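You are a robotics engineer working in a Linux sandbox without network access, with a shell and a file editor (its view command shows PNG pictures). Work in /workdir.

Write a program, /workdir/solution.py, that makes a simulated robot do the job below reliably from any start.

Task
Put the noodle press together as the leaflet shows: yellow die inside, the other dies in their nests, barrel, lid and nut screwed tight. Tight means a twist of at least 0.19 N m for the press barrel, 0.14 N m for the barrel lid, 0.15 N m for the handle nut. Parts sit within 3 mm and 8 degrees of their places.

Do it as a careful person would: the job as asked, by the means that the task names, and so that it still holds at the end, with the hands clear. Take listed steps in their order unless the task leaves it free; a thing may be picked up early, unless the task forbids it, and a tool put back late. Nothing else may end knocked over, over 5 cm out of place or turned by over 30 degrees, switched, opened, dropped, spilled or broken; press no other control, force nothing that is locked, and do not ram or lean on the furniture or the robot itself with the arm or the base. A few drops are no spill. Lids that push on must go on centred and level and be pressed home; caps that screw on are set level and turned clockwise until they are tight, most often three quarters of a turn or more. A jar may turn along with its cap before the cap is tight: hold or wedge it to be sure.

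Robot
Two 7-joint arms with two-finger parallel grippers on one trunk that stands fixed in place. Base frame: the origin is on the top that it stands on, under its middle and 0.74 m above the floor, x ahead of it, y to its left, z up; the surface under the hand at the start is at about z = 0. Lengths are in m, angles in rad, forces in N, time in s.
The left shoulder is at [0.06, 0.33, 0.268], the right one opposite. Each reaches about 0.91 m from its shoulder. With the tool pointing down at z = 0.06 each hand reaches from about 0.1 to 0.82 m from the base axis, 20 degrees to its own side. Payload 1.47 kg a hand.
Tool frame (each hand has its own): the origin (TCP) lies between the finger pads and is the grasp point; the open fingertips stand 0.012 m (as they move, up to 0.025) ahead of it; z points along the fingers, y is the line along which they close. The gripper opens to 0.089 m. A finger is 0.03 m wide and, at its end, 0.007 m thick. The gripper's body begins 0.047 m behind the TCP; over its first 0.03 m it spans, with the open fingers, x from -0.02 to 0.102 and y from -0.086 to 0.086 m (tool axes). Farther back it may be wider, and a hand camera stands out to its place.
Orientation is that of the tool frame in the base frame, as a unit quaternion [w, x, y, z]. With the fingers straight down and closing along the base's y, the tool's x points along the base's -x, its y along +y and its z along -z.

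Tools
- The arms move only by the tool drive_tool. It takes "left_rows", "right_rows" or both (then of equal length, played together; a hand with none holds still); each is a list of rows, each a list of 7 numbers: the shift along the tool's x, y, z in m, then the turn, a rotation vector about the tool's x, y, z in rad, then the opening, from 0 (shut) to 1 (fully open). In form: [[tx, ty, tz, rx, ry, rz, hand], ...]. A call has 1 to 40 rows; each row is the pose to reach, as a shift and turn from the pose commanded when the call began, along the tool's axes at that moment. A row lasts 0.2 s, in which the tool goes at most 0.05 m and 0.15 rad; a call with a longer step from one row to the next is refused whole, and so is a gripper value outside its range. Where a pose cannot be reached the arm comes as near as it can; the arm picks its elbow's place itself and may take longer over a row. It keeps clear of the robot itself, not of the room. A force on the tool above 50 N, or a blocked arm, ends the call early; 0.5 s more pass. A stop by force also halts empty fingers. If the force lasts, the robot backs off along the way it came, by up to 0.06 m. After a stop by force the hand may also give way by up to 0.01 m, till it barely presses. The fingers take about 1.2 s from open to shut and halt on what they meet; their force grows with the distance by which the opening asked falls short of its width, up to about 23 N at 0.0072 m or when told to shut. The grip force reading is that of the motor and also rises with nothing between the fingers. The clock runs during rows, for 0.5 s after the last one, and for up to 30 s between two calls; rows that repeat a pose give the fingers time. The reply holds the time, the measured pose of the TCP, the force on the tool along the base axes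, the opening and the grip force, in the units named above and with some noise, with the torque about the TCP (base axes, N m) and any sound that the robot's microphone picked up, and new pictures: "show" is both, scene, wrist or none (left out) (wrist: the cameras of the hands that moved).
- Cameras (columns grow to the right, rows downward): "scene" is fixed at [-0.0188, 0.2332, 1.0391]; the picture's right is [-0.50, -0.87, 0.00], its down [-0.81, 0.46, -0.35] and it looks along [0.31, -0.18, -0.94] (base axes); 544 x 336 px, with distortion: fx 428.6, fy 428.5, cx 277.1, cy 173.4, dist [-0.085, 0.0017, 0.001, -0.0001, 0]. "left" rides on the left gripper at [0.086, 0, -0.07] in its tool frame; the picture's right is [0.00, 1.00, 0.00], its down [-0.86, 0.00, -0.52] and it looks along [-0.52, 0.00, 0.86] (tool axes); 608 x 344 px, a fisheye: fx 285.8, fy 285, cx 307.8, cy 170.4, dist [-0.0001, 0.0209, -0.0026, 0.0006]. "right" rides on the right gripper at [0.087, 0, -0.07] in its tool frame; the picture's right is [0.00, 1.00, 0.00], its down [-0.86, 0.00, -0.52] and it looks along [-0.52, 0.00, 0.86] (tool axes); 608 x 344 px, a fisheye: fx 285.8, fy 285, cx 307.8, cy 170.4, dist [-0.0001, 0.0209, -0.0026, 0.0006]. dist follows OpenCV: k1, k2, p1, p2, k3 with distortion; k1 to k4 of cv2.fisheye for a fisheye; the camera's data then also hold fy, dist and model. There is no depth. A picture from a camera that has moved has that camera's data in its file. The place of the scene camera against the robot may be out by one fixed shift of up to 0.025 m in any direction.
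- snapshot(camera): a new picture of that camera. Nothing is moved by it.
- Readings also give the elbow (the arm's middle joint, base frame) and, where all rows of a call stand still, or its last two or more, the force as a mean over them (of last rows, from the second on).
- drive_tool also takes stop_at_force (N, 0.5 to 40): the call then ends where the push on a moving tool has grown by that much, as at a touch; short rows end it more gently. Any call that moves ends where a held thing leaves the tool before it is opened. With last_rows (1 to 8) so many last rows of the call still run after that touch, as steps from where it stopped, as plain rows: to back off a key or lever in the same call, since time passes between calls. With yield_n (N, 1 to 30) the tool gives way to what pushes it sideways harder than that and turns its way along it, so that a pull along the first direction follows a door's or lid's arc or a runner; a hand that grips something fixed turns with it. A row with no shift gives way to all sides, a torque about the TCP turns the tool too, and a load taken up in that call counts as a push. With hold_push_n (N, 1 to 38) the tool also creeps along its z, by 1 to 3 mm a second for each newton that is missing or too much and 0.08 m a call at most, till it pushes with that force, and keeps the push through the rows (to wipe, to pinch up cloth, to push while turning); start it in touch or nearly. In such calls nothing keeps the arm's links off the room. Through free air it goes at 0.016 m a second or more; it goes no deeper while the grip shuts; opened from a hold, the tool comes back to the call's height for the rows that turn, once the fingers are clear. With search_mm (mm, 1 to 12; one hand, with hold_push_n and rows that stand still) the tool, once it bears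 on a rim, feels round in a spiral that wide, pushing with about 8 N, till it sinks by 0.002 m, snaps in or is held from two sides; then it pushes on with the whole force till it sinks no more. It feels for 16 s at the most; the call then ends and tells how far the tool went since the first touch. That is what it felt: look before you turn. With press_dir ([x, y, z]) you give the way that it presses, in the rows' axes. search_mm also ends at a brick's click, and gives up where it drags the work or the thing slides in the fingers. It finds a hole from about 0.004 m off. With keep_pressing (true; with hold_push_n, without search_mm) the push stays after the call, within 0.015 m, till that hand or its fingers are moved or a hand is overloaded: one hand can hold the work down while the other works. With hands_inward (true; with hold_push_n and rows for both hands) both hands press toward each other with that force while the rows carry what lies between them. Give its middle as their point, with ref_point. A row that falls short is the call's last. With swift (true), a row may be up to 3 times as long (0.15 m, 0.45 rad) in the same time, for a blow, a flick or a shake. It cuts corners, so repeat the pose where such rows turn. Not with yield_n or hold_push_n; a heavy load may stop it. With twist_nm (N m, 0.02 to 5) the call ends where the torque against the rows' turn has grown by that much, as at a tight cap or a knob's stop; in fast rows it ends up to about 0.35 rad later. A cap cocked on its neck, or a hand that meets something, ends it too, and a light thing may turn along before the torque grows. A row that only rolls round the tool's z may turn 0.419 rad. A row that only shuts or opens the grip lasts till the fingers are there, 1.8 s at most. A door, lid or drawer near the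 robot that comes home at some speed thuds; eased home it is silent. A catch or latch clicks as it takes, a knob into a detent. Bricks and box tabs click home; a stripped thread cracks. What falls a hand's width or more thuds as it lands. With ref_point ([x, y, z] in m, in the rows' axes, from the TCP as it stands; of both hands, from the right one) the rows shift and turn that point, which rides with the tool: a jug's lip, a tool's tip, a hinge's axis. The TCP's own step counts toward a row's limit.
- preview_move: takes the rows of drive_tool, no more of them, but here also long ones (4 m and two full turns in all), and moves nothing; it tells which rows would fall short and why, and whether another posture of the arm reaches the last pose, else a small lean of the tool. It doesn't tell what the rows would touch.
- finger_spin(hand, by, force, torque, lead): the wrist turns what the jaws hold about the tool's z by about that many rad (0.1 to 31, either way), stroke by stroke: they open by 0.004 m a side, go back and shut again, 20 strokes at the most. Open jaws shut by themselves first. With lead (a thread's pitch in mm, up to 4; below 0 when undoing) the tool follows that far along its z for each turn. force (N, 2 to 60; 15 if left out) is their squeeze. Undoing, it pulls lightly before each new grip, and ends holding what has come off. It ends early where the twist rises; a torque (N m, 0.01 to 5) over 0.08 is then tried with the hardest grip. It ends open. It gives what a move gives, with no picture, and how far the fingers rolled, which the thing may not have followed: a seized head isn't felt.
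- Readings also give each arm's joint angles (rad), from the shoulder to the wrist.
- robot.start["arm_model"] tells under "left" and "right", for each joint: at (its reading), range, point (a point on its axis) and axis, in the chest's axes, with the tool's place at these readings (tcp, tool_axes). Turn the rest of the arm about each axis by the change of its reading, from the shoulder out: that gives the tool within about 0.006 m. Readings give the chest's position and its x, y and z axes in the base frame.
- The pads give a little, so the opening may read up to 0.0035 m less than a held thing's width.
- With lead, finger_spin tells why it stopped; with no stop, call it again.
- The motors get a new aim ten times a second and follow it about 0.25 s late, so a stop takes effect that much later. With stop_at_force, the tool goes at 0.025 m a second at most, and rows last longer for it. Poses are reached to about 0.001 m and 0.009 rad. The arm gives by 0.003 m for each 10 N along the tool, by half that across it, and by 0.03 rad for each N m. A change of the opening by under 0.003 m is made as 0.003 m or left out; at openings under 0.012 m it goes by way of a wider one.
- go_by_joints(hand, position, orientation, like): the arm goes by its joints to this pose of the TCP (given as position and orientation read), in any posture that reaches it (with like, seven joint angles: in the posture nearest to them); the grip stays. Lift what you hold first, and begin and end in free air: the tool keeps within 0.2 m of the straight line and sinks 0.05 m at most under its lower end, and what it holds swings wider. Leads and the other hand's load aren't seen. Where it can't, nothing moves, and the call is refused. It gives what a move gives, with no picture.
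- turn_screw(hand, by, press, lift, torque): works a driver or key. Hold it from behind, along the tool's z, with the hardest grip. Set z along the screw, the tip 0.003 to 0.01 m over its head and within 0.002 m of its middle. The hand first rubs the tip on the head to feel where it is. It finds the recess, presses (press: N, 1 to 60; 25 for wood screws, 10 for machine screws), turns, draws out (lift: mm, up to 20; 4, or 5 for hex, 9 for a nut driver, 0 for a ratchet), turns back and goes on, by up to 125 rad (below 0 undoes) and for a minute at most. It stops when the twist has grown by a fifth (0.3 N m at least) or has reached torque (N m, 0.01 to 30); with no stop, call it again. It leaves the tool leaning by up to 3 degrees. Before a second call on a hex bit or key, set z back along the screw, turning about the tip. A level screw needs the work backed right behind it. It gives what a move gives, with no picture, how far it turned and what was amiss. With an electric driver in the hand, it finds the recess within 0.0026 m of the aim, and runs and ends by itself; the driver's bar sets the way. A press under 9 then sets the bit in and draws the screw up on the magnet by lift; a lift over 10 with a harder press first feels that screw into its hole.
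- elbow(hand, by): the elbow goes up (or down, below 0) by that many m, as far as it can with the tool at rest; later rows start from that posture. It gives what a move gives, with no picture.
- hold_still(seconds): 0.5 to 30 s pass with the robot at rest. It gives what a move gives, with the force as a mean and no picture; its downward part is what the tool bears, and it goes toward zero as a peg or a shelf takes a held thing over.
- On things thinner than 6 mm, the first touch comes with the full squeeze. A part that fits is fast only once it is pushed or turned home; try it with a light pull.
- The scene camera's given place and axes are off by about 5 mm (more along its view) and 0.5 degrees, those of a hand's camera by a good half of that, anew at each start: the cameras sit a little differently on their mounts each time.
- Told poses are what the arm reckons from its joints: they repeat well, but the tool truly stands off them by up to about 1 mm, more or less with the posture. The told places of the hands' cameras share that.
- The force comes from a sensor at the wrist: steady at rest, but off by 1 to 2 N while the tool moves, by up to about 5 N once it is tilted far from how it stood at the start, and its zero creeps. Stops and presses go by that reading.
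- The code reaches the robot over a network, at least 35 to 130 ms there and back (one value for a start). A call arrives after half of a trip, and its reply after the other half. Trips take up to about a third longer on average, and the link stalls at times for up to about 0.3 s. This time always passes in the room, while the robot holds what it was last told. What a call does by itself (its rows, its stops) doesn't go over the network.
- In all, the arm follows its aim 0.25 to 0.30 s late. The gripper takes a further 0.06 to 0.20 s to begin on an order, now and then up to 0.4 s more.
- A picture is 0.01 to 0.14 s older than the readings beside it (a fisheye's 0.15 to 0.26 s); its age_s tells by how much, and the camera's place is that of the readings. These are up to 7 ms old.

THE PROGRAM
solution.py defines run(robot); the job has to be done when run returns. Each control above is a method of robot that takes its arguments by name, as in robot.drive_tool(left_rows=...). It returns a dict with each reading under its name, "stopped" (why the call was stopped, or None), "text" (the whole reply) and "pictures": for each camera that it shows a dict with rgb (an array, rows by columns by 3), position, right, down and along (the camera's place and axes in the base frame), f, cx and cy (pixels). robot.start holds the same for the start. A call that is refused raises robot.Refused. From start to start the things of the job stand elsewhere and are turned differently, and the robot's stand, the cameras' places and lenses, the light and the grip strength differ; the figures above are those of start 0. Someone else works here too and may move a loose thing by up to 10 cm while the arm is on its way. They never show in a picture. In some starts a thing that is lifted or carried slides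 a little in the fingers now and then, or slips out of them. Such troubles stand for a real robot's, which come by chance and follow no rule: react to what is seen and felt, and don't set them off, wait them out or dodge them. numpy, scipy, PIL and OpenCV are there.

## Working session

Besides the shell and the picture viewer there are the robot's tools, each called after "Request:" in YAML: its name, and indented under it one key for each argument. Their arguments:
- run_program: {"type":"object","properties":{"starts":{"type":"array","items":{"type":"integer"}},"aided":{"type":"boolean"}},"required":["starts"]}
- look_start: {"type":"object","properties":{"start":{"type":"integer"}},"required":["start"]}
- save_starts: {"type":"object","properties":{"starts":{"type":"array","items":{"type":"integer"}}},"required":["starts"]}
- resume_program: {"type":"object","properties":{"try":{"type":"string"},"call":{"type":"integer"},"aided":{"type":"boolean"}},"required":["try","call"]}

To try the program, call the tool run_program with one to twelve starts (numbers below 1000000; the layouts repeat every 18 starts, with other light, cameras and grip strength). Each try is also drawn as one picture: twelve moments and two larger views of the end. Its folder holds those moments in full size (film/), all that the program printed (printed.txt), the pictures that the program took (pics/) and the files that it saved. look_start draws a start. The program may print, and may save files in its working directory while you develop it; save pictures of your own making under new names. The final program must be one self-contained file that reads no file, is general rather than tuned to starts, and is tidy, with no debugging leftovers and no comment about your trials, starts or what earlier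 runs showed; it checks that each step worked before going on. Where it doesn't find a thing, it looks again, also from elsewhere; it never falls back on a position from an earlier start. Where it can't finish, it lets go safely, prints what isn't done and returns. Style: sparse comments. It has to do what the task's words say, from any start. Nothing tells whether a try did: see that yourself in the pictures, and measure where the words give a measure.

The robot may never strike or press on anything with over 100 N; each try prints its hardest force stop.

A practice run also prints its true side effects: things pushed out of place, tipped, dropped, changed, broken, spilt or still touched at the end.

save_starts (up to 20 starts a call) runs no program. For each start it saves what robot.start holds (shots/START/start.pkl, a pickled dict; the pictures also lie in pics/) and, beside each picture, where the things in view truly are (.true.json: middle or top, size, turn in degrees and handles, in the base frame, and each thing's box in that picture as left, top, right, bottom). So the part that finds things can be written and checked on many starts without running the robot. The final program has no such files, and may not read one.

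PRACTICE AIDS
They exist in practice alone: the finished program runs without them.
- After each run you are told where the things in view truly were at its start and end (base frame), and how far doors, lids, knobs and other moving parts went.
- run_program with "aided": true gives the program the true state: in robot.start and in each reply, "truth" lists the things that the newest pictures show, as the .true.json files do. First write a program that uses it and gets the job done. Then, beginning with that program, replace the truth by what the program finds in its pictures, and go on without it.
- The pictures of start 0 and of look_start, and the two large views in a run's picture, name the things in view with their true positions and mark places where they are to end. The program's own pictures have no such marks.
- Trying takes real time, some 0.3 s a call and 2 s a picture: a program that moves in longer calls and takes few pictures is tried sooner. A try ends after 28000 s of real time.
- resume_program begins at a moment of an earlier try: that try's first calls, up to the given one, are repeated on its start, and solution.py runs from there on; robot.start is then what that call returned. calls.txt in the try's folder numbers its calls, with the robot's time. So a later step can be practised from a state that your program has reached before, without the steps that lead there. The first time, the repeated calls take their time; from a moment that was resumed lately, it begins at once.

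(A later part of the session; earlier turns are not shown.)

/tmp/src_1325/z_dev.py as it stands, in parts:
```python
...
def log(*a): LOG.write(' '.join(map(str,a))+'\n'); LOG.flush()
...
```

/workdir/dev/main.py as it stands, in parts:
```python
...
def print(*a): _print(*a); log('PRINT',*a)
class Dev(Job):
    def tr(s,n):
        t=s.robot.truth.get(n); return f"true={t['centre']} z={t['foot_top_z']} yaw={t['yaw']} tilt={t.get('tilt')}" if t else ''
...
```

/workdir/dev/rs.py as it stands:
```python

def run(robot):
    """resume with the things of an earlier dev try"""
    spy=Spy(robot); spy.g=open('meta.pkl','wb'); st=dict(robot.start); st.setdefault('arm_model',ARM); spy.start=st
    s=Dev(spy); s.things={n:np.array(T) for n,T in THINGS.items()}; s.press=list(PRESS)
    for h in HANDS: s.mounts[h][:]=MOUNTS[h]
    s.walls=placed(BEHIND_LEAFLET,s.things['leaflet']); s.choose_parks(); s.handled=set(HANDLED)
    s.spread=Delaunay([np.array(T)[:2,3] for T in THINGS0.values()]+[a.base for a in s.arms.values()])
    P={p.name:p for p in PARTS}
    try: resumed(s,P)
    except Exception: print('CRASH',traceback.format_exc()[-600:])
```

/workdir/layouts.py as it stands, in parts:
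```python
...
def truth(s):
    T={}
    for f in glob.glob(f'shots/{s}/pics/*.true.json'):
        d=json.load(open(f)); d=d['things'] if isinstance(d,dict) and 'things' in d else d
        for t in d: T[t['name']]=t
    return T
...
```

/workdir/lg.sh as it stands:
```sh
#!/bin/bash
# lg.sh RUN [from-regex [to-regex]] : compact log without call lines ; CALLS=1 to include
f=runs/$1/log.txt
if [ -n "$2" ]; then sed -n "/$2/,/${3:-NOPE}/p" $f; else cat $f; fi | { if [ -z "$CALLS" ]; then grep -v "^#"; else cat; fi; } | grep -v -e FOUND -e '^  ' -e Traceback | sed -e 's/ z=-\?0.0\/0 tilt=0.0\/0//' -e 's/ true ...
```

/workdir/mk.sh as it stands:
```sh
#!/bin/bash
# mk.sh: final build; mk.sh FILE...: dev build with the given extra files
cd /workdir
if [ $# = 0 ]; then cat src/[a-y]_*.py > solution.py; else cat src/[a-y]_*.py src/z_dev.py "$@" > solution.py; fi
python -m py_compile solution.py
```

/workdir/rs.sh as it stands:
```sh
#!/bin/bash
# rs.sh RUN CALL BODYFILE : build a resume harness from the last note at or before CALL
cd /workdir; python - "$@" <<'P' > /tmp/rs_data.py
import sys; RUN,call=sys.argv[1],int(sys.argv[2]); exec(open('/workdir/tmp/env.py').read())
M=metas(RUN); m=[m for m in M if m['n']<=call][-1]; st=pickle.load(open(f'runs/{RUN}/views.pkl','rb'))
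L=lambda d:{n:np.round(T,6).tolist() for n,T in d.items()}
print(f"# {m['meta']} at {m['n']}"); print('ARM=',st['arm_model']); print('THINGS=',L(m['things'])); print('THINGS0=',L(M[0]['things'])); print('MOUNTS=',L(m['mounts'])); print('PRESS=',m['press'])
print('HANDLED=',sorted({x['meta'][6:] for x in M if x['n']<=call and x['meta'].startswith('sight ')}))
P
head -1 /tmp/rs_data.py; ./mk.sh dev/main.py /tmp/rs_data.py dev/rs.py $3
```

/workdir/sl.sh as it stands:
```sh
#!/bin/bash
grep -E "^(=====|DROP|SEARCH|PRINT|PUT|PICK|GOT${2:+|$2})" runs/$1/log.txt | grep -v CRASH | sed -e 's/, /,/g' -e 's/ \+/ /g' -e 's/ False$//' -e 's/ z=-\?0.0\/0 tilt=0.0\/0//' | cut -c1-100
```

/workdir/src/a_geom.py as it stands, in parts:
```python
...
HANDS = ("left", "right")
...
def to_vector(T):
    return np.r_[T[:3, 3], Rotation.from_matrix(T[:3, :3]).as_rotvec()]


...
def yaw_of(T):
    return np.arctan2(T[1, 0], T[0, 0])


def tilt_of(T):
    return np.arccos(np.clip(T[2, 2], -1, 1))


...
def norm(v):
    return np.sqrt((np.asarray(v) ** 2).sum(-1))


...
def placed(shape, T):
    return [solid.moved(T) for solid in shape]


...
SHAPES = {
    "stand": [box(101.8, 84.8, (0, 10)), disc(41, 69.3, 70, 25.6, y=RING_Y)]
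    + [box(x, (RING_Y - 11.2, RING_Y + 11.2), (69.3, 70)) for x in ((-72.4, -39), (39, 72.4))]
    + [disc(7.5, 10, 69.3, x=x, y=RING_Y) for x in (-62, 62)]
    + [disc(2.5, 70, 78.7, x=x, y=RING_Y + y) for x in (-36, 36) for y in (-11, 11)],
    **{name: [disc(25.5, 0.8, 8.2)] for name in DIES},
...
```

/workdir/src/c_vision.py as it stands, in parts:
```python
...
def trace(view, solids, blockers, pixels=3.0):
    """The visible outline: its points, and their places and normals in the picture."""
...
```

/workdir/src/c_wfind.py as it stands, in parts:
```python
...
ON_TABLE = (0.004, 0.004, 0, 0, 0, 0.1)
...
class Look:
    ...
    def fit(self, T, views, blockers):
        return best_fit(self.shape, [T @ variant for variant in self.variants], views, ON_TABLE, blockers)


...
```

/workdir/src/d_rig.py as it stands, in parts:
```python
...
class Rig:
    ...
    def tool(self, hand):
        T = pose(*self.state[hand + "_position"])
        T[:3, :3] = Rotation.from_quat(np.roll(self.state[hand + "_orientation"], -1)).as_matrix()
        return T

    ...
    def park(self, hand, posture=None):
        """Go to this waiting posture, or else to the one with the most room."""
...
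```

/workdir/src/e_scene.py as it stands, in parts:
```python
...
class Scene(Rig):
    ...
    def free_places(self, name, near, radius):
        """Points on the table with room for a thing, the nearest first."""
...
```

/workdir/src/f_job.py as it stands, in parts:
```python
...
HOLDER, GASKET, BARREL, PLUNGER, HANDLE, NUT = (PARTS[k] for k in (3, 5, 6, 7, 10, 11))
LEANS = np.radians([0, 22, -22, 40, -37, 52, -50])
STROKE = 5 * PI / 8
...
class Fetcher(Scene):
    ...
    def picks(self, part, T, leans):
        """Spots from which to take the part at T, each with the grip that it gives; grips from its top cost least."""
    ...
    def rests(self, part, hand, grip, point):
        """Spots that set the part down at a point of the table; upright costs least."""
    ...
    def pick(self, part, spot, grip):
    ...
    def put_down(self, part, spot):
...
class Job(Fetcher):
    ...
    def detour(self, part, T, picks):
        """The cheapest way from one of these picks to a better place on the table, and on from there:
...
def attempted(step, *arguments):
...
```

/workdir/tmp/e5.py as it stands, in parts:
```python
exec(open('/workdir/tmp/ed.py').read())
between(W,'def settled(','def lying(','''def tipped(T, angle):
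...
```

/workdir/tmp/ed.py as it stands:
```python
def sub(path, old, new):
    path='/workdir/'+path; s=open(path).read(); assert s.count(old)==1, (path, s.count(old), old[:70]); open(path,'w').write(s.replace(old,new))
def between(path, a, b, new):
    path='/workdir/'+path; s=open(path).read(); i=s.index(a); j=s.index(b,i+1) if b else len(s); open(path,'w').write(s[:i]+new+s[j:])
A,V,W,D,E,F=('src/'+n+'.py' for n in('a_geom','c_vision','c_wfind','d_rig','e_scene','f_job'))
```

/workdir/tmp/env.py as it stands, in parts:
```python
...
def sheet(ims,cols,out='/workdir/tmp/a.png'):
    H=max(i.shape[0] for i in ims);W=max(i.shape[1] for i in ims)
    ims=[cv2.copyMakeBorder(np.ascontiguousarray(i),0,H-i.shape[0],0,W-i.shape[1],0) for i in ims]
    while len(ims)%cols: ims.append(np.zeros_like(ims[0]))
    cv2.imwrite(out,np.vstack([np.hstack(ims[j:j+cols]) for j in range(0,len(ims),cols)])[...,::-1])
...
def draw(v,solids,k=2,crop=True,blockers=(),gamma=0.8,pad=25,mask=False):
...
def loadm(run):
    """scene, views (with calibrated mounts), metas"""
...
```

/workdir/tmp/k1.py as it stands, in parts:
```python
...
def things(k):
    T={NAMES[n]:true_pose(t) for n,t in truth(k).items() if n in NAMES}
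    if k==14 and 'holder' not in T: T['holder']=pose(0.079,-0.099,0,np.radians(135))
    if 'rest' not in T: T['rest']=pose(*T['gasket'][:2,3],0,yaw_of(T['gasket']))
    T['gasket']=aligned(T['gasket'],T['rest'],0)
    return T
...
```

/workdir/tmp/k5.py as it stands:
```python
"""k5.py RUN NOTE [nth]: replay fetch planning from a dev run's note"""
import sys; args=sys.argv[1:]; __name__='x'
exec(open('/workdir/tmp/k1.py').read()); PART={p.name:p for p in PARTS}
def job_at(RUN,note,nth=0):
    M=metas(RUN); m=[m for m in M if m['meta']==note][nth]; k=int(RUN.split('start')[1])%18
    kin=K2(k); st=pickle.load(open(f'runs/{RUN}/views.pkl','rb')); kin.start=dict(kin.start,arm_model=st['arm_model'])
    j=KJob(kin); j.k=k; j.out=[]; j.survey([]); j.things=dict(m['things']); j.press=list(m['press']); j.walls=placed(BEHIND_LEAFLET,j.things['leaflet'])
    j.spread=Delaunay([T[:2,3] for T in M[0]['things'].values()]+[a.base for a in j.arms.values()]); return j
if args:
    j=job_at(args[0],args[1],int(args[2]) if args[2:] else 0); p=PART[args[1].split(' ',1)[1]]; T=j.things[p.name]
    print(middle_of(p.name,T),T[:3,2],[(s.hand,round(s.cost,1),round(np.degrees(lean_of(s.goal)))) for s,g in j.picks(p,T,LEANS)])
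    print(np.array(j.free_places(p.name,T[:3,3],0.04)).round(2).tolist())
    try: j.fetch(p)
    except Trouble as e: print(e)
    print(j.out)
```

```bash
cd /workdir && kill -- -$(cat /tmp/bash_jobs.1000/7f48383b1b14/pid); cat > tmp/g7.py <<'E'
import sys; sys.argv=['x']
exec(open('/workdir/tmp/k5.py').read())
j=job_at('044_start114','searched holder',0); p=HOLDER; T=j.things['holder']
pts=j.free_places('holder',T[:3,3],0.04)[:3]; print(np.round(pts,2))
for lean in (40,52,60,66,-30,-37,-44):
    t=time.time(); P=j.picks(p,T,np.radians([lean])); out=[]
    for s,g in P[:4]:
        R=[min([r.cost for r in j.rests(p,s.hand,g,pt) if r.index//16==k]+[99]) for pt in pts[:2] for k in (0,1)]
        out.append(f"{s.hand[0]}{s.cost:.1f}>"+','.join(f'{x:.1f}' for x in R))
    print(lean,len(P),out,round(time.time()-t),flush=True)
E
OMP_NUM_THREADS=1 timeout 500 python tmp/g7.py
```

```text
[[0.22 0.03]
 [0.16 0.09]
 [0.25 0.12]]
40 13 ['r5.0>99.0,8.3,99.0,8.3', 'r5.0>99.0,8.3,99.0,8.3', 'r5.0>99.0,8.3,99.0,8.3', 'r5.1>99.0,8.3,99.0,8.3'] 4
52 10 ['r4.4>99.0,8.4,99.0,8.3', 'r4.4>99.0,8.3,99.0,8.3', 'r4.5>99.0,8.4,99.0,8.3', 'l4.5>99.0,8.4,99.0,8.5'] 4
60 9 ['r4.3>5.4,8.6,5.4,8.5', 'l4.4>5.5,8.6,5.5,8.6', 'r4.4>5.6,8.6,5.6,8.5', 'l4.4>5.4,8.6,5.4,8.6'] 5
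66 8 ['r6.1>4.4,9.2,4.4,9.2', 'l6.1>4.4,9.3,4.4,9.3', 'l6.1>4.4,9.3,4.4,9.3', 'r6.1>4.4,9.2,4.4,9.2'] 4
-30 13 ['r5.4>8.2,99.0,8.2,99.0', 'r5.4>8.2,99.0,8.2,99.0', 'r5.4>8.2,99.0,8.2,99.0', 'l5.4>8.2,99.0,8.2,99.0'] 4
-37 13 ['r5.3>8.3,99.0,8.3,99.0', 'r5.3>8.3,99.0,8.3,99.0', 'l5.3>8.4,99.0,8.4,99.0', 'l5.3>8.4,99.0,8.4,99.0'] 4
-44 15 ['l7.7>9.2,5.5,9.2,5.5', 'l7.7>9.2,5.1,9.2,5.1', 'r7.7>9.2,4.7,9.2,4.7', 'l7.7>9.2,4.7,9.2,4.8'] 4
```

```bash
cd /workdir && python - <<'E'
exec(open('/workdir/tmp/ed.py').read())
sub(F,'LEANS = np.radians([0, 22, -22, 40, -37, 52, -50])','LEANS = np.radians([0, 22, -22, 40, -37, 52, -50, 60])')
E
cat dev/upset.py; cat > /tmp/body.py <<'E'
def resumed(s,P):
    p=P['holder']; s.handled.add('holder')
    for rep in range(3):
        s.doubts,s.tried=[],[]
        if rep:
            for s.attempt in range(1,4):
                if attempted(s.search,p) and tilt_of(s.things['holder'])<0.1: break
            log('GOT',s.tr('holder'))
            if tilt_of(s.things['holder'])<0.1: break
        s.attempt=0
        T=s.things['holder']; _,spot,grip,rest=s.detour(p,T,s.picks(p,T,LEANS)); s.pick(p,spot,grip); s.put_down(p,rest)
    for h in HANDS: s.park(h)
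E
./rs.sh 044_start114 178 /tmp/body.py
```

```text
class Upset(Dev):
    """test harness: upsets chosen parts on purpose, then lets the program recover them"""
    def upset(s,p):
        T=s.things[p.name]
        picks=s.picks(p,T,[0] if p in(HANDLE,PLUNGER) else LEANS[-2:]) or s.picks(p,T,LEANS[3:5])
        spot,grip=picks[0]; s.pick(p,spot,grip); h=spot.hand; g=s.held[h][1]
        xy=s.free_places(p.name,s.tool(h)[:3,3],0.06 if p is HANDLE else 0.03)[0]
        ts=[pose(roll=np.radians(a)) for a in(-62,62)] if p is HANDLE else [pose(pitch=np.radians(a)) for a in((-40,40) if p is PLUNGER else (-80,80))]
        if p not in(HANDLE,PLUNGER): ts=[max(ts,key=lambda t:tilt_of(downward((0,0,0),0)@t@g))]
        for z in np.arange(0.04,0.25,0.015):
            sp=s.spots(h,[downward((*xy,z),a)@t for a in turns(12) for t in ts],(0,0,0.12),s.load(h))
            if sp and sp[0].cost<4: break
        s.go(sp[0]); s.line(h,sp[0].goal); s.held[h]=None; s.things[p.name]=pose(*xy); s.jaws(h,p.open+0.03)
        if p is HANDLE: s.line(h,s.aim[h]@pose(z=-0.05))
        s.withdraw(h); log('DROP',p.name,round(z,3))
    def work(s):
        s.survey([p.name for p in PARTS]); P={p.name:p for p in PARTS}
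        for n in NAMELIST:
            p=P[n]; log('=====',n); s.doubts,s.tried=[],[]
            try:
                for k in range(3):
                    s.attempt=1
                    try: s.upset(p)
                    except Trouble as e: print('upset:',e); s.let_go(p)
                    s.search(p)
                    if 20<s.robot.truth[n]['tilt']<(160 if p is HANDLE else 200): break
                for s.attempt in range(1,7):
                    try:
                        if s.attempt>1: s.let_go(p); s.search(p)
                        h=s.fetch(p); log('GOT',n,s.robot.truth[n]['tilt'],s.robot.n); s.set_aside(h,p); break
                    except Trouble as e: print(e)
            except Trouble as e: print('gave up:',e)
Dev=Upset
# searched holder at 178
```

Request:
resume_program:
  try: "044_start114"
  call: 178
  aided: true

```text
start 114: the program ran to its end; ended at 690 s after 131 calls; force stops 0; side effects: none; picture: runs/045_start114/film.png
truly, at the start (base frame, m): press stand middle [0.407, -0.14, 0.04], turned -17.0 degrees; thin noodle die middle [0.368, 0.118, 0.005], turned -178.0 degrees; flat noodle die middle [0.597, 0.255, 0.005], turned 61.0 degrees; thick noodle die middle [0.299, 0.04, 0.005], turned 95.0 degrees; wide noodle die middle [0.374, 0.206, 0.005], turned 52.0 degrees; die holder middle [0.19, 0.117, 0.015], turned 1.0 degrees; barrel gasket middle [0.343, 0.354, 0.017], turned -127.0 degrees; press plunger middle [0.497, -0.398, 0.066], turned 5.0 degrees; buffer ring middle [0.211, -0.191, 0.006], turned -177.0 degrees; press handle middle [0.219, -0.448, 0.008], turned -57.0 degrees; press barrel middle [0.197, -0.12, 0.028], turned 1.0 degrees; barrel lid middle [0.191, -0.267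, 0.009], turned 24.0 degrees; handle nut middle [0.411, -0.387, 0.009], turned -13.0 degrees; leaflet middle [0.653, -0.091, 0.133], turned -87.0 degrees
truly, at the end (base frame, m): press stand middle [0.407, -0.14, 0.04], turned -17.0 degrees; thin noodle die middle [0.368, 0.118, 0.005], turned -178.0 degrees; flat noodle die middle [0.331, -0.167, 0.015], turned -18.0 degrees; thick noodle die middle [0.393, -0.186, 0.015], turned 138.0 degrees; wide noodle die middle [0.454, -0.206, 0.015], turned -16.0 degrees; die holder middle [0.3, 0.14, 0.015], turned 25.0 degrees; barrel gasket middle [0.343, 0.354, 0.017], turned -127.0 degrees; press plunger middle [0.497, -0.398, 0.066], turned 5.0 degrees; buffer ring middle [0.211, -0.191, 0.006], turned -177.0 degrees; press handle middle [0.219, -0.448, 0.008], turned -57.0 degrees; press barrel middle [0.197, -0.12, 0.028], turned 1.0 degrees; barrel lid middle [0.191, -0.267, 0.009], turned 24.0 degrees; handle nut middle [0.411, -0.387, 0.009], turned -13.0 degrees
```

```bash
cd /workdir && ./sl.sh 045_start114 'CLOSE|SIGHT'; CALLS=1 W=140 ./lg.sh 045_start114 'PUT' 'SEARCH' | head -14
```

```text
PICK holder left 4.4 lean 60
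SIGHT holder err=[1.2,-0.1] z=29.7/0 tilt=180.0/180 yaw=2/2 s=0.59
SIGHT holder err=[3.1,-0.1] z=29.7/0 tilt=180.0/180 yaw=2/2 s=0.53
PUT holder 5.5 [0.2707 0.1286 0.0515]
CLOSE holder s=0.35 4 [0.299 0.139 0.015] tilt 1 up
CLOSE holder s=0.20 4 [0.557 0.075 0.023] tilt 70 up
CLOSE holder s=0.22 4 [ 0.567 -0.085 0.025] tilt 82 up
CLOSE holder s=0.20 4 [ 0.559 -0.002 0.027] tilt 108 up
SEARCH holder err=[-1.4,-0.8] yaw=24/25
GOT true=[0.3,0.14,0.015] z=[0.0,0.03] yaw=25.0 tilt=0
PUT holder 5.5 [0.2707 0.1286 0.0515]
#16 go_by l t=448.7 p=[0.2912,0.0762,0.2857] F=[1.0,0.2,-0.7] w=0.0588 g=20.8 q7=-2.258 Tz=0.04 dq=0.005   
#17 go_by l t=451.1 p=[0.3055,0.1058,0.2025] F=[0.6,0.2,-0.5] w=0.0588 g=20.8 q7=-0.894 Tz=0.04 dq=0.007   
#18 go_by l t=453.4 p=[0.34,0.1573,0.2011] F=[0.5,0.4,-0.7] w=0.0588 g=20.9 q7=0.478 Tz=0.04 dq=0.047   
#19 drive l t=459.9 p=[0.2706,0.1285,0.0764] F=[0.3,0.2,-0.4] w=0.0588 g=20.1 q7=0.382 Tz=0.02 {sf: 10}  
#20 drive l t=462.9 p=[0.27,0.1289,0.0479] F=[0.5,0.2,-0.4] w=0.0588 g=21.1 q7=0.344 Tz=0.02 {sf: 4} stopped in row 12 (left hand): FORCE
#21 drive l t=463.9 p=[0.2712,0.1283,0.0479] F=[0.4,0.1,0.4] w=0.0668 g=0.1 q7=0.346 Tz=0.01   
#22 drive l t=464.9 p=[0.2711,0.1283,0.0478] F=[0.3,0.2,0.3] w=0.0728 g=0.1 q7=0.346 Tz=0.02   
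#23 drive l t=466.7 p=[0.3398,0.1566,0.2021] F=[0.2,0.2,0.2] w=0.0728 g=0.0 q7=0.485 Tz=0.03   
#24 go_by l t=469.1 p=[0.2957,0.1395,0.2438] F=[0.6,0.2,-0.1] w=0.0728 g=0.1 q7=-0.353 Tz=0.02 dq=0.018   
#25 go_by l t=470.8 p=[0.2623,0.1263,0.2898] F=[0.6,0.0,-0.6] w=0.0728 g=0.2 q7=-1.185 Tz=0.01 dq=0.003   
#26 drive l t=471.6 p=[0.2626,0.1262,0.2899] F=[0.7,0.0,-0.6] w=0.0728 g=0.0 q7=-1.183 Tz=0.01 {'show': 'wrist'}  
#27 go_by l t=473.3 p=[0.3853,0.3025,0.3219] F=[0.6,-0.3,-0.4] w=0.0728 g=0.0 q7=-0.89 Tz=0.02 dq=0.013   
#28 go_by l t=474.9 p=[0.3607,0.5417,0.3478] F=[0.7,0.0,-0.4] w=0.0728 g=0.0 q7=-0.585 Tz=0.01 dq=0.025   
```

```bash
cd /workdir && ./mk.sh dev/main.py
```

```text
(no output)
```

Request:
run_program:
  starts: [115,116,117,118,119,120]
  aided: true

```text
start 115: the program ran to its end; ended at 4062 s after 1766 calls; force stops 0; side effects: none; picture: runs/046_start115/film.png
truly, at the start (base frame, m): press stand middle [0.215, 0.015, 0.04], turned 100.0 degrees; thin noodle die middle [0.239, 0.266, 0.005], turned 131.0 degrees; flat noodle die middle [0.36, 0.389, 0.005], turned 78.0 degrees; thick noodle die middle [0.24, 0.557, 0.005], turned 166.0 degrees; wide noodle die middle [0.452, 0.095, 0.005], turned 149.0 degrees; die holder middle [0.43, 0.228, 0.015], turned -151.0 degrees; barrel gasket middle [0.474, 0.513, 0.017], turned -72.0 degrees; press plunger middle [0.328, -0.399, 0.066], turned 173.0 degrees; buffer ring middle [0.174, -0.168, 0.006], turned -12.0 degrees; press handle middle [0.323, -0.209, 0.008], turned -120.0 degrees; press barrel middle [0.42, -0.017, 0.028], turned 154.0 degrees; barrel lid middle [0.511, -0.208, 0.009], turned -124.0 degrees; handle nut middle [0.493, -0.128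, 0.009], turned -158.0 degrees; leaflet middle [0.641, 0.106, 0.133], turned -94.0 degrees; wooden rest middle [0.474, 0.513, 0.007], turned -72.0 degrees
truly, at the end (base frame, m): press stand middle [0.215, 0.015, 0.04], turned 100.0 degrees; thin noodle die middle [0.177, 0.009, 0.087], turned 80.0 degrees; flat noodle die middle [0.275, -0.04, 0.015], turned -76.0 degrees; thick noodle die middle [0.263, 0.024, 0.015], turned -3.0 degrees; wide noodle die middle [0.251, 0.087, 0.015], turned -80.0 degrees; die holder middle [0.179, 0.007, 0.079], turned -82.0 degrees; barrel gasket middle [0.181, 0.004, 0.09], turned -134.0 degrees; press plunger middle [0.328, -0.399, 0.066], turned 173.0 degrees; buffer ring middle [0.174, -0.168, 0.006], turned -12.0 degrees; press handle middle [0.323, -0.209, 0.008], turned -120.0 degrees; press barrel middle [0.179, 0.012, 0.137], turned -45.0 degrees; barrel lid middle [0.511, -0.208, 0.009], turned -124.0 degrees; handle nut middle [0.493, -0.128, 0.009], turned -158.0 degrees
the orange die slipped out
a viewpoint was left out: the left arm left its way (stopped (left hand): the held thing left the tool; the commanded pose is now the measured one)
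the blue die has slid in the fingers
the blue die has slid in the fingers
the holder has slid in the fingers
the holder has slid in the fingers
the yellow die has slid in the fingers
the yellow die has slid in the fingers
the yellow die does not seem to sit in its place
the barrel slipped out
the barrel does not seem to sit in its place
the barrel slipped out
the barrel does not seem to sit in its place
the barrel slipped out
the barrel has slid in the fingers
the barrel does not seem to sit in its place
the barrel has slid in the fingers
the barrel does not seem to sit in its place
the barrel does not seem to sit in its place
the barrel does not get tight
the barrel does not seem to sit in its place
not done: barrel, plunger, lid, buffer ring, handle, nut

start 116: the program ran to its end; ended at 1472 s after 535 calls; force stops 0; side effects: none; picture: runs/046_start116/film.png
truly, at the start (base frame, m): press stand middle [0.281, 0.013, 0.04], turned 60.0 degrees; thin noodle die middle [0.103, 0.167, 0.005], turned 134.0 degrees; flat noodle die middle [0.341, 0.532, 0.005], turned -151.0 degrees; thick noodle die middle [0.236, 0.272, 0.005], turned 172.0 degrees; wide noodle die middle [0.551, 0.373, 0.005], turned 97.0 degrees; die holder middle [0.232, 0.423, 0.015], turned 163.0 degrees; barrel gasket middle [0.348, 0.331, 0.017], turned -104.0 degrees; press plunger middle [0.387, -0.25, 0.066], turned 173.0 degrees; buffer ring middle [0.189, -0.197, 0.006], turned 172.0 degrees; press handle middle [0.242, -0.34, 0.008], turned 18.0 degrees; press barrel middle [0.473, -0.039, 0.028], turned 111.0 degrees; barrel lid middle [0.398, -0.373, 0.009], turned -1.0 degrees; handle nut middle [0.324, -0.233, 0.009], turned 51.0 degrees; leaflet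 middle [0.657, 0.069, 0.133], turned -89.0 degrees; wooden rest middle [0.348, 0.331, 0.007], turned -104.0 degrees
truly, at the end (base frame, m): press stand middle [0.281, 0.013, 0.04], turned 60.0 degrees; flat noodle die middle [0.292, -0.067, 0.015], turned 61.0 degrees; thick noodle die middle [0.323, -0.011, 0.015], turned -93.0 degrees; wide noodle die middle [0.356, 0.044, 0.015], turned -120.0 degrees; die holder middle [0.25, 0.032, 0.079], turned 61.0 degrees; buffer ring middle [0.25, 0.032, 0.177], turned 123.0 degrees; press handle middle [0.25, 0.033, 0.195], turned 61.0 degrees; press barrel middle [0.25, 0.032, 0.126], turned -77.0 degrees; barrel lid middle [0.25, 0.032, 0.162], turned -96.0 degrees; handle nut middle [0.25, 0.033, 0.211], turned 132.0 degrees
the yellow die is not where it was
the press is put together

start 117: the program ran to its end; ended at 1479 s after 531 calls; force stops 0; side effects: none; picture: runs/046_start117/film.png
truly, at the start (base frame, m): press stand middle [0.385, -0.06, 0.04], turned 43.0 degrees; thin noodle die middle [0.179, 0.111, 0.005], turned 56.0 degrees; flat noodle die middle [0.115, -0.136, 0.005], turned 92.0 degrees; thick noodle die middle [0.206, -0.285, 0.005], turned -80.0 degrees; wide noodle die middle [0.404, -0.245, 0.005], turned -44.0 degrees; die holder middle [0.238, 0.019, 0.015], turned -36.0 degrees; barrel gasket middle [0.157, 0.216, 0.017], turned -30.0 degrees; press plunger middle [0.388, -0.355, 0.066], turned -50.0 degrees; buffer ring middle [0.297, -0.433, 0.006], turned -156.0 degrees; press handle middle [0.551, -0.568, 0.008], turned 38.0 degrees; press barrel middle [0.607, -0.208, 0.028], turned -101.0 degrees; barrel lid middle [0.706, -0.312,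 0.009], turned 129.0 degrees; handle nut middle [0.466, -0.284, 0.009], turned -67.0 degrees; leaflet middle [0.533, 0.11, 0.133], turned -45.0 degrees
truly, at the end (base frame, m): press stand middle [0.385, -0.06, 0.04], turned 43.0 degrees; flat noodle die middle [0.372, -0.14, 0.015], turned -135.0 degrees; thick noodle die middle [0.418, -0.095, 0.015], turned -11.0 degrees; wide noodle die middle [0.465, -0.052, 0.015], turned -134.0 degrees; die holder middle [0.359, -0.033, 0.079], turned -136.0 degrees; buffer ring middle [0.359, -0.033, 0.177], turned -98.0 degrees; press handle middle [0.359, -0.033, 0.195], turned 43.0 degrees; press barrel middle [0.359, -0.033, 0.126], turned -12.0 degrees; barrel lid middle [0.359, -0.033, 0.162], turned 86.0 degrees; handle nut middle [0.359, -0.033, 0.211], turned -150.0 degrees
the barrel slipped out
the press is put together

start 118: the program ran to its end; ended at 1458 s after 519 calls; force stops 0; side effects: none; picture: runs/046_start118/film.png
truly, at the start (base frame, m): press stand middle [0.394, 0.181, 0.04], turned -59.0 degrees; thin noodle die middle [0.499, 0.411, 0.005], turned -86.0 degrees; flat noodle die middle [0.194, 0.224, 0.005], turned -35.0 degrees; thick noodle die middle [0.395, 0.404, 0.005], turned -75.0 degrees; wide noodle die middle [0.285, 0.369, 0.005], turned -57.0 degrees; die holder middle [0.119, 0.465, 0.015], turned 128.0 degrees; barrel gasket middle [0.255, 0.574, 0.017], turned -124.0 degrees; press plunger middle [0.319, -0.165, 0.066], turned 80.0 degrees; buffer ring middle [0.199, 0.155, 0.006], turned 7.0 degrees; press handle middle [0.278, -0.323, 0.008], turned -158.0 degrees; press barrel middle [0.205, 0.06, 0.028], turned 100.0 degrees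; barrel lid middle [0.327, -0.05, 0.009], turned -69.0 degrees; handle nut middle [0.245, -0.24, 0.009], turned -49.0 degrees; leaflet middle [0.643, 0.109, 0.133], turned -91.0 degrees; wooden rest middle [0.255, 0.574, 0.007], turned -124.0 degrees
truly, at the end (base frame, m): press stand middle [0.394, 0.181, 0.04], turned -59.0 degrees; flat noodle die middle [0.319, 0.211, 0.015], turned 120.0 degrees; thick noodle die middle [0.352, 0.156, 0.015], turned -170.0 degrees; wide noodle die middle [0.385, 0.1, 0.015], turned -59.0 degrees; die holder middle [0.426, 0.199, 0.079], turned 120.0 degrees; buffer ring middle [0.426, 0.199, 0.177], turned 147.0 degrees; press handle middle [0.426, 0.199, 0.195], turned 119.0 degrees; press barrel middle [0.426, 0.199, 0.126], turned -154.0 degrees; barrel lid middle [0.426, 0.199, 0.162], turned -22.0 degrees; handle nut middle [0.426, 0.199, 0.211], turned -102.0 degrees; wooden rest middle [0.256, 0.574, 0.007], turned -124.0 degrees
the gasket does not seem to sit in its place
the press is put together

start 119: the program ran to its end; ended at 1511 s after 533 calls; force stops 0; side effects: none; picture: runs/046_start119/film.png
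truly, at the start (base frame, m): press stand middle [0.401, -0.102, 0.04], turned 4.0 degrees; thin noodle die middle [0.205, -0.043, 0.005], turned 44.0 degrees; flat noodle die middle [0.495, 0.198, 0.005], turned -103.0 degrees; thick noodle die middle [0.526, 0.045, 0.005], turned -101.0 degrees; wide noodle die middle [0.425, 0.105, 0.005], turned -32.0 degrees; die holder middle [0.131, 0.199, 0.015], turned -79.0 degrees; barrel gasket middle [0.259, 0.155, 0.017], turned -106.0 degrees; press plunger middle [0.267, -0.588, 0.066], turned -155.0 degrees; buffer ring middle [0.465, -0.364, 0.006], turned 104.0 degrees; press handle middle [0.269, -0.263, 0.008], turned 16.0 degrees; press barrel middle [0.358, -0.418, 0.028], turned -165.0 degrees; barrel lid middle [0.474, -0.621, 0.009], turned 105.0 degrees; handle nut middle [0.291, -0.494, 0.009], turned -80.0 degrees; leaflet middle [0.648, -0.219, 0.133], turned -94.0 degrees; wooden rest middle [0.259, 0.155, 0.007], turned -106.0 degrees
truly, at the end (base frame, m): press stand middle [0.401, -0.102, 0.04], turned 4.0 degrees; flat noodle die middle [0.341, -0.156, 0.015], turned 1.0 degrees; thick noodle die middle [0.404, -0.151, 0.015], turned -150.0 degrees; wide noodle die middle [0.468, -0.147, 0.015], turned 4.0 degrees; die holder middle [0.398, -0.065, 0.079], turned 3.0 degrees; press plunger middle [0.398, -0.065, 0.147], turned -3.0 degrees; buffer ring middle [0.398, -0.065, 0.177], turned -163.0 degrees; press handle middle [0.398, -0.065, 0.195], turned 3.0 degrees; press barrel middle [0.398, -0.065, 0.126], turned -157.0 degrees; barrel lid middle [0.398, -0.065, 0.162], turned 118.0 degrees; handle nut middle [0.398, -0.065, 0.211], turned -4.0 degrees
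the barrel slipped out
the press is put together

start 120: the program ran to its end; ended at 1743 s after 634 calls; force stops 0; side effects: none; picture: runs/046_start120/film.png
truly, at the start (base frame, m): press stand middle [0.393, -0.198, 0.04], turned 94.0 degrees; thin noodle die middle [0.326, 0.048, 0.005], turned -143.0 degrees; flat noodle die middle [0.446, -0.032, 0.005], turned 132.0 degrees; thick noodle die middle [0.237, -0.042, 0.005], turned 41.0 degrees; wide noodle die middle [0.596, 0.047, 0.005], turned 77.0 degrees; die holder middle [0.149, 0.123, 0.015], turned 167.0 degrees; barrel gasket middle [0.348, 0.153, 0.017], turned -126.0 degrees; press plunger middle [0.327, -0.659, 0.066], turned 63.0 degrees; buffer ring middle [0.51, -0.598, 0.006], turned 28.0 degrees; press handle middle [0.322, -0.446, 0.008], turned -92.0 degrees; press barrel middle [0.454, -0.431, 0.028], turned 34.0 degrees; barrel lid middle [0.221, -0.456, 0.009], turned 121.0 degrees; handle nut middle [0.174, -0.532, 0.009], turned 106.0 degrees; leaflet middle [0.658, -0.247, 0.133], turned -92.0 degrees; wooden rest middle [0.348, 0.153, 0.007], turned -126.0 degrees
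truly, at the end (base frame, m): press stand middle [0.393, -0.198, 0.04], turned 94.0 degrees; flat noodle die middle [0.446, -0.258, 0.015], turned -86.0 degrees; thick noodle die middle [0.441, -0.195, 0.015], turned -63.0 degrees; wide noodle die middle [0.437, -0.13, 0.015], turned -84.0 degrees; die holder middle [0.355, -0.2, 0.079], turned 93.0 degrees; buffer ring middle [0.355, -0.2, 0.177], turned 159.0 degrees; press handle middle [0.356, -0.201, 0.195], turned 94.0 degrees; press barrel middle [0.355, -0.2, 0.126], turned -95.0 degrees; barrel lid middle [0.355, -0.2, 0.162], turned -118.0 degrees; handle nut middle [0.356, -0.201, 0.211], turned -125.0 degrees
the gasket does not seem to sit in its place
the buffer ring does not seem to sit in its place
the fingers did not close on the buffer ring
the press is put together
```

```bash
cd /workdir; CALLS=1 W=175 ./lg.sh 046_start115 '===== orange' 'SEARCH' | head -48 | cut -c1-175
```

```text
===== orange die call 148 cpu 55
PICK orange die left 0.8 lean 0
#149 drive l t=315.6 p=[0.2654,-0.0396,0.1819] F=[0.6,0.0,-0.3] w=0.0652 g=0.1 q7=0.445 Tz=0.01   
#150 go_by l t=318.0 p=[0.4067,0.1803,0.1881] F=[0.6,-0.2,-0.1] w=0.0652 g=0.0 q7=0.496 Tz=0.01 dq=0.021   
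#151 go_by l t=319.5 p=[0.3812,0.412,0.1855] F=[0.6,0.4,-0.1] w=0.0652 g=0.0 q7=0.532 Tz=0.01 dq=0.004   
#152 go_by l t=321.9 p=[0.2386,0.5567,0.1753] F=[0.3,0.3,-0.2] w=0.0652 g=0.1 q7=0.588 Tz=0.01 dq=0.016   
#153 drive l t=322.7 p=[0.2386,0.5566,0.1752] F=[0.6,0.1,-0.3] w=0.0652 g=0.0 q7=0.588 Tz=0.01 {'show': 'wrist'}  
SIGHT orange die err=[-0.5,-0.7] yaw=115/166 s=0.77
#154 drive l t=328.2 p=[0.2393,0.556,0.058] F=[0.7,-0.1,-0.3] w=0.0652 g=0.1 q7=0.593 Tz=0.01 {sf: 10}  
#155 drive l t=329.0 p=[0.2395,0.5562,0.0583] F=[0.7,0.2,-0.3] w=0.0652 g=0.1 q7=0.593 Tz=0.01 {'show': 'wrist'}  
SIGHT orange die err=[-0.4,-0.6] yaw=-91/166 s=0.73
#156 drive l t=331.2 p=[0.2397,0.556,0.0254] F=[0.4,-0.1,-0.2] w=0.0652 g=0.1 q7=0.593 Tz=0.02 {sf: 8}  
#157 drive l t=333.6 p=[0.2397,0.556,0.0255] F=[0.5,-0.3,0.0] w=0.0504 g=26.7 q7=0.593 Tz=0.02   
#158 drive l t=335.4 p=[0.2388,0.5563,0.1752] F=[0.6,-0.5,-0.1] w=0.0504 g=26.6 q7=0.599 Tz=0.0   
#159 go_by l t=337.4 p=[0.3626,0.4139,0.1796] F=[0.6,0.0,-0.2] w=0.0504 g=26.4 q7=0.539 Tz=0.0 dq=0.005   
#160 go_by l t=339.0 p=[0.3782,0.2108,0.1822] F=[0.6,0.3,-0.4] w=0.0504 g=26.2 q7=0.473 Tz=0.01 dq=0.020   
#161 go_by l t=340.7 p=[0.2614,0.0237,0.1818] F=[0.7,0.1,-0.3] w=0.0428 g=2.0 q7=0.414 Tz=0.01 dq=0.036   
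PRINT the orange die slipped out
--- again orange die call 161 cpu 60
#162 go_by l t=342.0 p=[0.2616,0.0239,0.1818] F=[0.7,-0.1,-0.2] w=0.0424 g=0.0 q7=0.414 Tz=0.01 dq=2.568 like=[0.99,-0.19,0.0,2.56,0.0,0.77,-2.15] got=[0.95,-0.29,0.04,2.48,0.
PRINT a viewpoint was left out: the left arm left its way (stopped (left hand): the held thing left the tool; the commanded pose is now the measured one)
#163 go_by l t=345.1 p=[0.2622,0.0236,0.1283] F=[0.8,0.1,-0.2] w=0.0424 g=0.0 q7=2.423 Tz=0.01 dq=0.047   
#164 drive l t=345.9 p=[0.2622,0.0235,0.1284] F=[0.7,0.0,-0.6] w=0.0424 g=0.1 q7=2.421 Tz=0.01 {'show': 'wrist'}  
#165 go_by l t=347.1 p=[0.2619,0.0235,0.1789] F=[0.8,-0.1,-0.4] w=0.0424 g=0.1 q7=2.416 Tz=0.02 dq=0.011   
#166 go_by l t=349.5 p=[0.394,0.186,0.2288] F=[0.6,0.3,0.1] w=0.0424 g=0.1 q7=1.81 Tz=0.01 dq=0.018   
#167 go_by l t=351.0 p=[0.405,0.391,0.2813] F=[0.9,-0.2,0.0] w=0.0424 g=0.0 q7=1.211 Tz=0.03 dq=0.005   
#168 go_by l t=353.3 p=[0.2996,0.5569,0.3319] F=[0.6,0.1,0.0] w=0.0424 g=0.1 q7=0.602 Tz=0.01 dq=0.007   
#169 go_by l t=354.8 p=[0.1273,0.6225,0.3803] F=[0.6,0.3,0.1] w=0.0424 g=0.0 q7=0.021 Tz=0.02 dq=0.045   
#170 go_by r t=357.2 p=[0.3099,-0.5589,0.3344] F=[0.4,0.2,-0.1] w=0.0 g=22.0 q7=0.644 Tz=-0.01 dq=0.014   
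#171 go_by r t=358.9 p=[0.427,-0.3821,0.2847] F=[0.4,0.1,0.1] w=0.0 g=22.1 q7=1.26 Tz=-0.01 dq=0.003   
#172 go_by r t=360.6 p=[0.4127,-0.1568,0.2322] F=[0.3,0.0,-0.3] w=0.0 g=22.4 q7=1.876 Tz=0.0 dq=0.004   
#173 go_by r t=362.9 p=[0.2622,0.0226,0.1787] F=[0.6,0.1,-0.2] w=0.0 g=21.7 q7=2.487 Tz=0.0 dq=0.062   
#174 go_by r t=364.8 p=[0.2616,0.0238,0.1288] F=[0.5,0.1,-0.1] w=0.0 g=21.6 q7=2.492 Tz=-0.01 dq=0.073   
#175 drive r t=365.6 p=[0.2617,0.0239,0.1288] F=[0.6,0.1,-0.2] w=0.0 g=22.5 q7=2.492 Tz=-0.01 {'show': 'wrist'}  
PRESS err=[4.3,-3.1] yaw=100/100 s=0.41 change [4.6,-3.2]
CHECK orange die err=[-37.4,157.7] z=10.0/0 tilt=0.0/0 yaw=99/-80 s=0.03 off [1.1,-3.8]
#176 go_by r t=367.9 p=[0.2612,0.0244,0.1787] F=[0.4,0.4,-0.2] w=0.0 g=22.1 q7=2.489 Tz=-0.02 dq=0.008   
#177 go_by r t=369.5 p=[0.4135,-0.1581,0.2324] F=[0.6,0.2,-0.3] w=0.0 g=22.1 q7=1.861 Tz=-0.01 dq=0.019   
#178 go_by r t=371.8 p=[0.4273,-0.3823,0.2841] F=[0.5,0.1,0.0] w=0.0 g=21.8 q7=1.248 Tz=-0.01 dq=0.005   
#179 go_by r t=373.5 p=[0.3097,-0.559,0.334] F=[0.5,0.0,-0.3] w=0.0 g=21.7 q7=0.63 Tz=-0.01 dq=0.023   
#180 go_by r t=375.8 p=[0.1283,-0.6217,0.3801] F=[0.7,0.1,-0.3] w=0.0 g=21.6 q7=0.023 Tz=-0.01 dq=0.047   
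#181 go_by l t=378.3 p=[0.2887,0.5524,0.358] F=[0.6,0.1,-0.1] w=0.0424 g=0.2 q7=-0.581 Tz=0.02 dq=0.007   
#182 go_by l t=379.9 p=[0.391,0.3934,0.3329] F=[0.8,-0.4,-0.1] w=0.0424 g=0.1 q7=-1.192 Tz=0.01 dq=0.002   
#183 go_by l t=381.5 p=[0.3851,0.1934,0.3064] F=[0.5,0.1,-0.2] w=0.0424 g=0.0 q7=-1.805 Tz=0.01 dq=0.020   
#184 go_by l t=383.9 p=[0.2616,0.0236,0.2788] F=[0.6,0.1,0.0] w=0.0424 g=0.0 q7=-2.412 Tz=0.02 dq=0.033   
#185 drive l t=384.8 p=[0.2615,0.0237,0.2789] F=[0.9,-0.1,-0.1] w=0.0424 g=0.2 q7=-2.412 Tz=0.02 {'show': 'wrist'}  
#186 go_by l t=388.2 p=[0.2615,0.0243,0.2795] F=[0.9,0.1,0.2] w=0.0424 g=0.1 q7=-0.183 Tz=0.01 dq=0.015   
#187 drive l t=389.0 p=[0.2615,0.0242,0.2797] F=[0.8,0.0,0.2] w=0.0424 g=0.1 q7=-0.185 Tz=0.01 {'show': 'wrist'}  
```

```bash
cd /workdir && W=150 ./lg.sh 046_start115 'SEARCH orange' '===== barrel' | grep -v -e '^PRESS' | head -70
```

```text
SEARCH orange die err=[-0.0,0.5] yaw=23/-80 False
PICK orange die left 0.8 lean 0
SIGHT orange die err=[-0.3,1.2] yaw=-80/-80 s=0.50
SIGHT orange die err=[-0.4,1.9] yaw=-28/-80 s=0.55
GRIP orange die err=[-0.4,1.3] z=54.2/53 tilt=0.4/0 yaw=50/-3 s=0.68 ch [2.0] free s=0.68 [1.8,-1.7,-0.9] slide [0.0,0.0,0.0]
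CHECK orange die err=[-0.5,0.5] z=10.0/10 tilt=0.0/0 yaw=101/-4 s=0.67 off [1.1,-0.3]
===== blue die call 233 cpu 74
PICK blue die right 0.3 lean 0
SIGHT blue die err=[3.0,3.5] yaw=148/149 s=0.69
SIGHT blue die err=[2.6,3.3] yaw=150/149 s=0.69
PRINT the blue die has slid in the fingers
--- again blue die call 252 cpu 77
PUT blue die 0.3 [0.4599 0.0898 0.0316]
PICK blue die right 0.5 lean 0
SIGHT blue die err=[-4.6,2.3] yaw=-112/-113 s=0.79
SIGHT blue die err=[-4.1,2.5] yaw=-114/-113 s=0.65
PRINT the blue die has slid in the fingers
--- again blue die call 270 cpu 85
PUT blue die 0.3 [0.3699 0.0898 0.0317]
PICK blue die right 0.7 lean 0
SIGHT blue die err=[-3.1,3.7] yaw=-120/-120 s=0.77
SIGHT blue die err=[-2.8,4.0] yaw=-120/-120 s=0.70
GRIP blue die err=[-0.0,-0.2] z=53.9/52 tilt=0.3/0 yaw=-83/-81 s=0.22 ch [-0.8] free s=0.26 [-5.9,2.7,0.2] slide [0.0,-0.0,1.0]
CHECK blue die err=[-5.0,1.0] z=10.0/10 tilt=0.0/0 yaw=102/-80 s=0.70 off [1.1,-1.0]
===== holder call 296 cpu 90
PICK holder right 0.2 lean 0
SIGHT holder err=[0.7,4.6] yaw=29/-151 s=0.54
SIGHT holder err=[0.9,4.7] yaw=29/-151 s=0.47
PRINT the holder has slid in the fingers
--- again holder call 310 cpu 92
PUT holder 0.2 [0.4    0.15   0.0439]
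PICK holder right 0.2 lean 0
SIGHT holder err=[-5.5,-0.3] yaw=137/-44 s=0.51
SIGHT holder err=[-5.5,-0.7] yaw=136/-44 s=0.52
PRINT the holder has slid in the fingers
--- again holder call 330 cpu 96
PUT holder 0.1 [0.4   0.15  0.044]
PICK holder right 0.5 lean 0
SIGHT holder err=[4.8,-3.5] yaw=67/-112 s=0.57
SIGHT holder err=[4.5,-3.2] yaw=67/-112 s=0.48
GRIP holder err=[1.1,-0.8] z=109.3/110 tilt=0.1/0 yaw=107/-79 s=0.28 ch [-1.1] free s=0.30 [-10.5,4.8,-5.2] slide [1.0,0.0,-0.0]
CHECK holder err=[4.8,-0.6] z=64.0/64 tilt=0.0/0 yaw=99/-81 s=0.44 off [-0.6,-1.1]
===== yellow die call 358 cpu 100
PICK yellow die right 0.3 lean 0
SIGHT yellow die err=[2.0,3.7] yaw=-109/131 s=0.72
SIGHT yellow die err=[1.5,4.0] yaw=-50/131 s=0.71
PRINT the yellow die has slid in the fingers
--- again yellow die call 373 cpu 103
PUT yellow die 0.2 [0.4    0.15   0.0322]
PICK yellow die right 0.4 lean 0
SIGHT yellow die err=[-5.1,1.9] yaw=-1/120 s=0.80
SIGHT yellow die err=[-4.7,2.0] yaw=-0/120 s=0.69
PRINT the yellow die has slid in the fingers
--- again yellow die call 393 cpu 117
PUT yellow die 0.4 [0.4002 0.2399 0.0316]
PICK yellow die right 0.5 lean 0
SIGHT yellow die err=[3.7,2.3] yaw=-37/23 s=0.71
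SIGHT yellow die err=[3.3,2.6] yaw=-37/23 s=0.70
GRIP yellow die err=[2.0,2.2] z=126.1/131 tilt=0.2/0 yaw=43/100 s=0.20 ch [2.2] free s=0.25 [8.6,-4.1,10.9] slide [0.0,-0.0,1.0]
CHECK yellow die err=[-5.3,9.0] z=72.0/60 tilt=0.0/43 yaw=100/91 s=0.19 off [-4.2,4.9]
PRINT the yellow die does not seem to sit in its place
--- again yellow die call 419 cpu 127
CHECK yellow die err=[4.4,-3.3] z=72.0/60 tilt=0.0/43 yaw=102/91 s=0.24 off [-1.5,-4.7]
SEARCH yellow die err=[5.9,1.4] z=72.0/60 tilt=0.0/43 yaw=100/91 True
===== gasket call 447 cpu 129
PICK gasket left 2.4 lean 0
SIGHT gasket err=[-0.7,-0.2] z=14.0/14 tilt=0.0/0 yaw=109/-72 s=0.64
SIGHT gasket err=[-1.0,0.2] z=14.0/14 tilt=0.0/0 yaw=110/-72 s=0.66
GRIP gasket err=[-0.8,1.3] z=131.3/130 tilt=0.4/1 yaw=77/-103 s=0.61 ch [-0.0] free s=0.54 [1.8,-3.2,1.2] slide [0.0,1.0,0.0]
CHECK gasket err=[-1.9,2.5] z=81.0/70 tilt=0.0/37 yaw=100/-106 s=0.13 off [0.4,-0.1]
```

```bash
cd /workdir && grep -E "^FOUND" runs/046_start115/log.txt | cut -c1-60 | head -4; cat > tmp/g8.py <<'E'
exec(open('/workdir/tmp/env.py').read())
r,V,M=loadm('046_start115'); S=[v for v in V if v.tag=='survey']
for h in HANDS: print(h,(to_vector(M[0]['mounts'][h])*1000).round(1))
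T=M[0]['things']['stand']; ims=[]
for v in S:
    if norm((v.tool-T)[:2,3])<0.01:
        print(v.n,v.hand,v.tool[:3,3],round(np.degrees(yaw_of(v.tool))),round(fit(SHAPES['stand'],T,[v],ON_TABLE)[1],2),len(trace(v,placed(SHAPES['stand'],T),[])[0]))
        ims.append(draw(v,[placed(SHAPES['stand'],v.truth['stand'])],k=1,crop=False))
print([(v.n,v.hand[0]) for v in S]); sheet(ims,3)
E
OMP_NUM_THREADS=1 python tmp/g8.py
```

```text
FOUND leaflet err=[-0.4, 0.2] z=0.0/0 tilt=0.0/0 yaw=-94/-94
FOUND stand err=[-8.7, 1.4] z=0.0/0 tilt=0.0/0 yaw=101/100
FOUND green die err=[0.1, -0.1] z=0.0/0 tilt=0.0/0 yaw=79/78
FOUND orange die err=[-1.3, -0.2] z=0.0/0 tilt=0.0/0 yaw=62/
left [-1.4 -3.7 -1.8 -2.1 -2.4 -1.1]
right [-0.7 -0.5  5.1 -5.8  0.1  0.2]
45 right [0.206 0.016 0.18 ] 180 0.11 1104
48 right [0.206 0.017 0.25 ] -67 0.16 690
50 right [0.206 0.016 0.18 ] 0 0.26 895
52 right [0.206 0.016 0.25 ] 67 0.74 716
61 left [0.206 0.017 0.181] 180 0.16 1113
63 left [0.206 0.017 0.25 ] -67 0.19 699
65 left [0.206 0.017 0.181] 0 0.23 901
67 left [0.206 0.017 0.251] 67 0.18 712
[(3, 'l'), (6, 'r'), (12, 'l'), (15, 'l'), (18, 'l'), (21, 'l'), (23, 'l'), (25, 'l'), (28, 'l'), (37, 'r'), (40, 'r'), (42, 'r'), (45, 'r'), (48, 'r'), (50, 'r'), (52, 'r'), (61, 'l'), (63, 'l'), (65, 'l'), (67, 'l'), (71, 'l'), (76, 'l'), (80, 'l'), (85, 'l'), (88, 'l'), (91, 'l'), (99, 'l'), (109, 'r'), (112, 'r'), (119, 'r'), (123, 'r')]
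```

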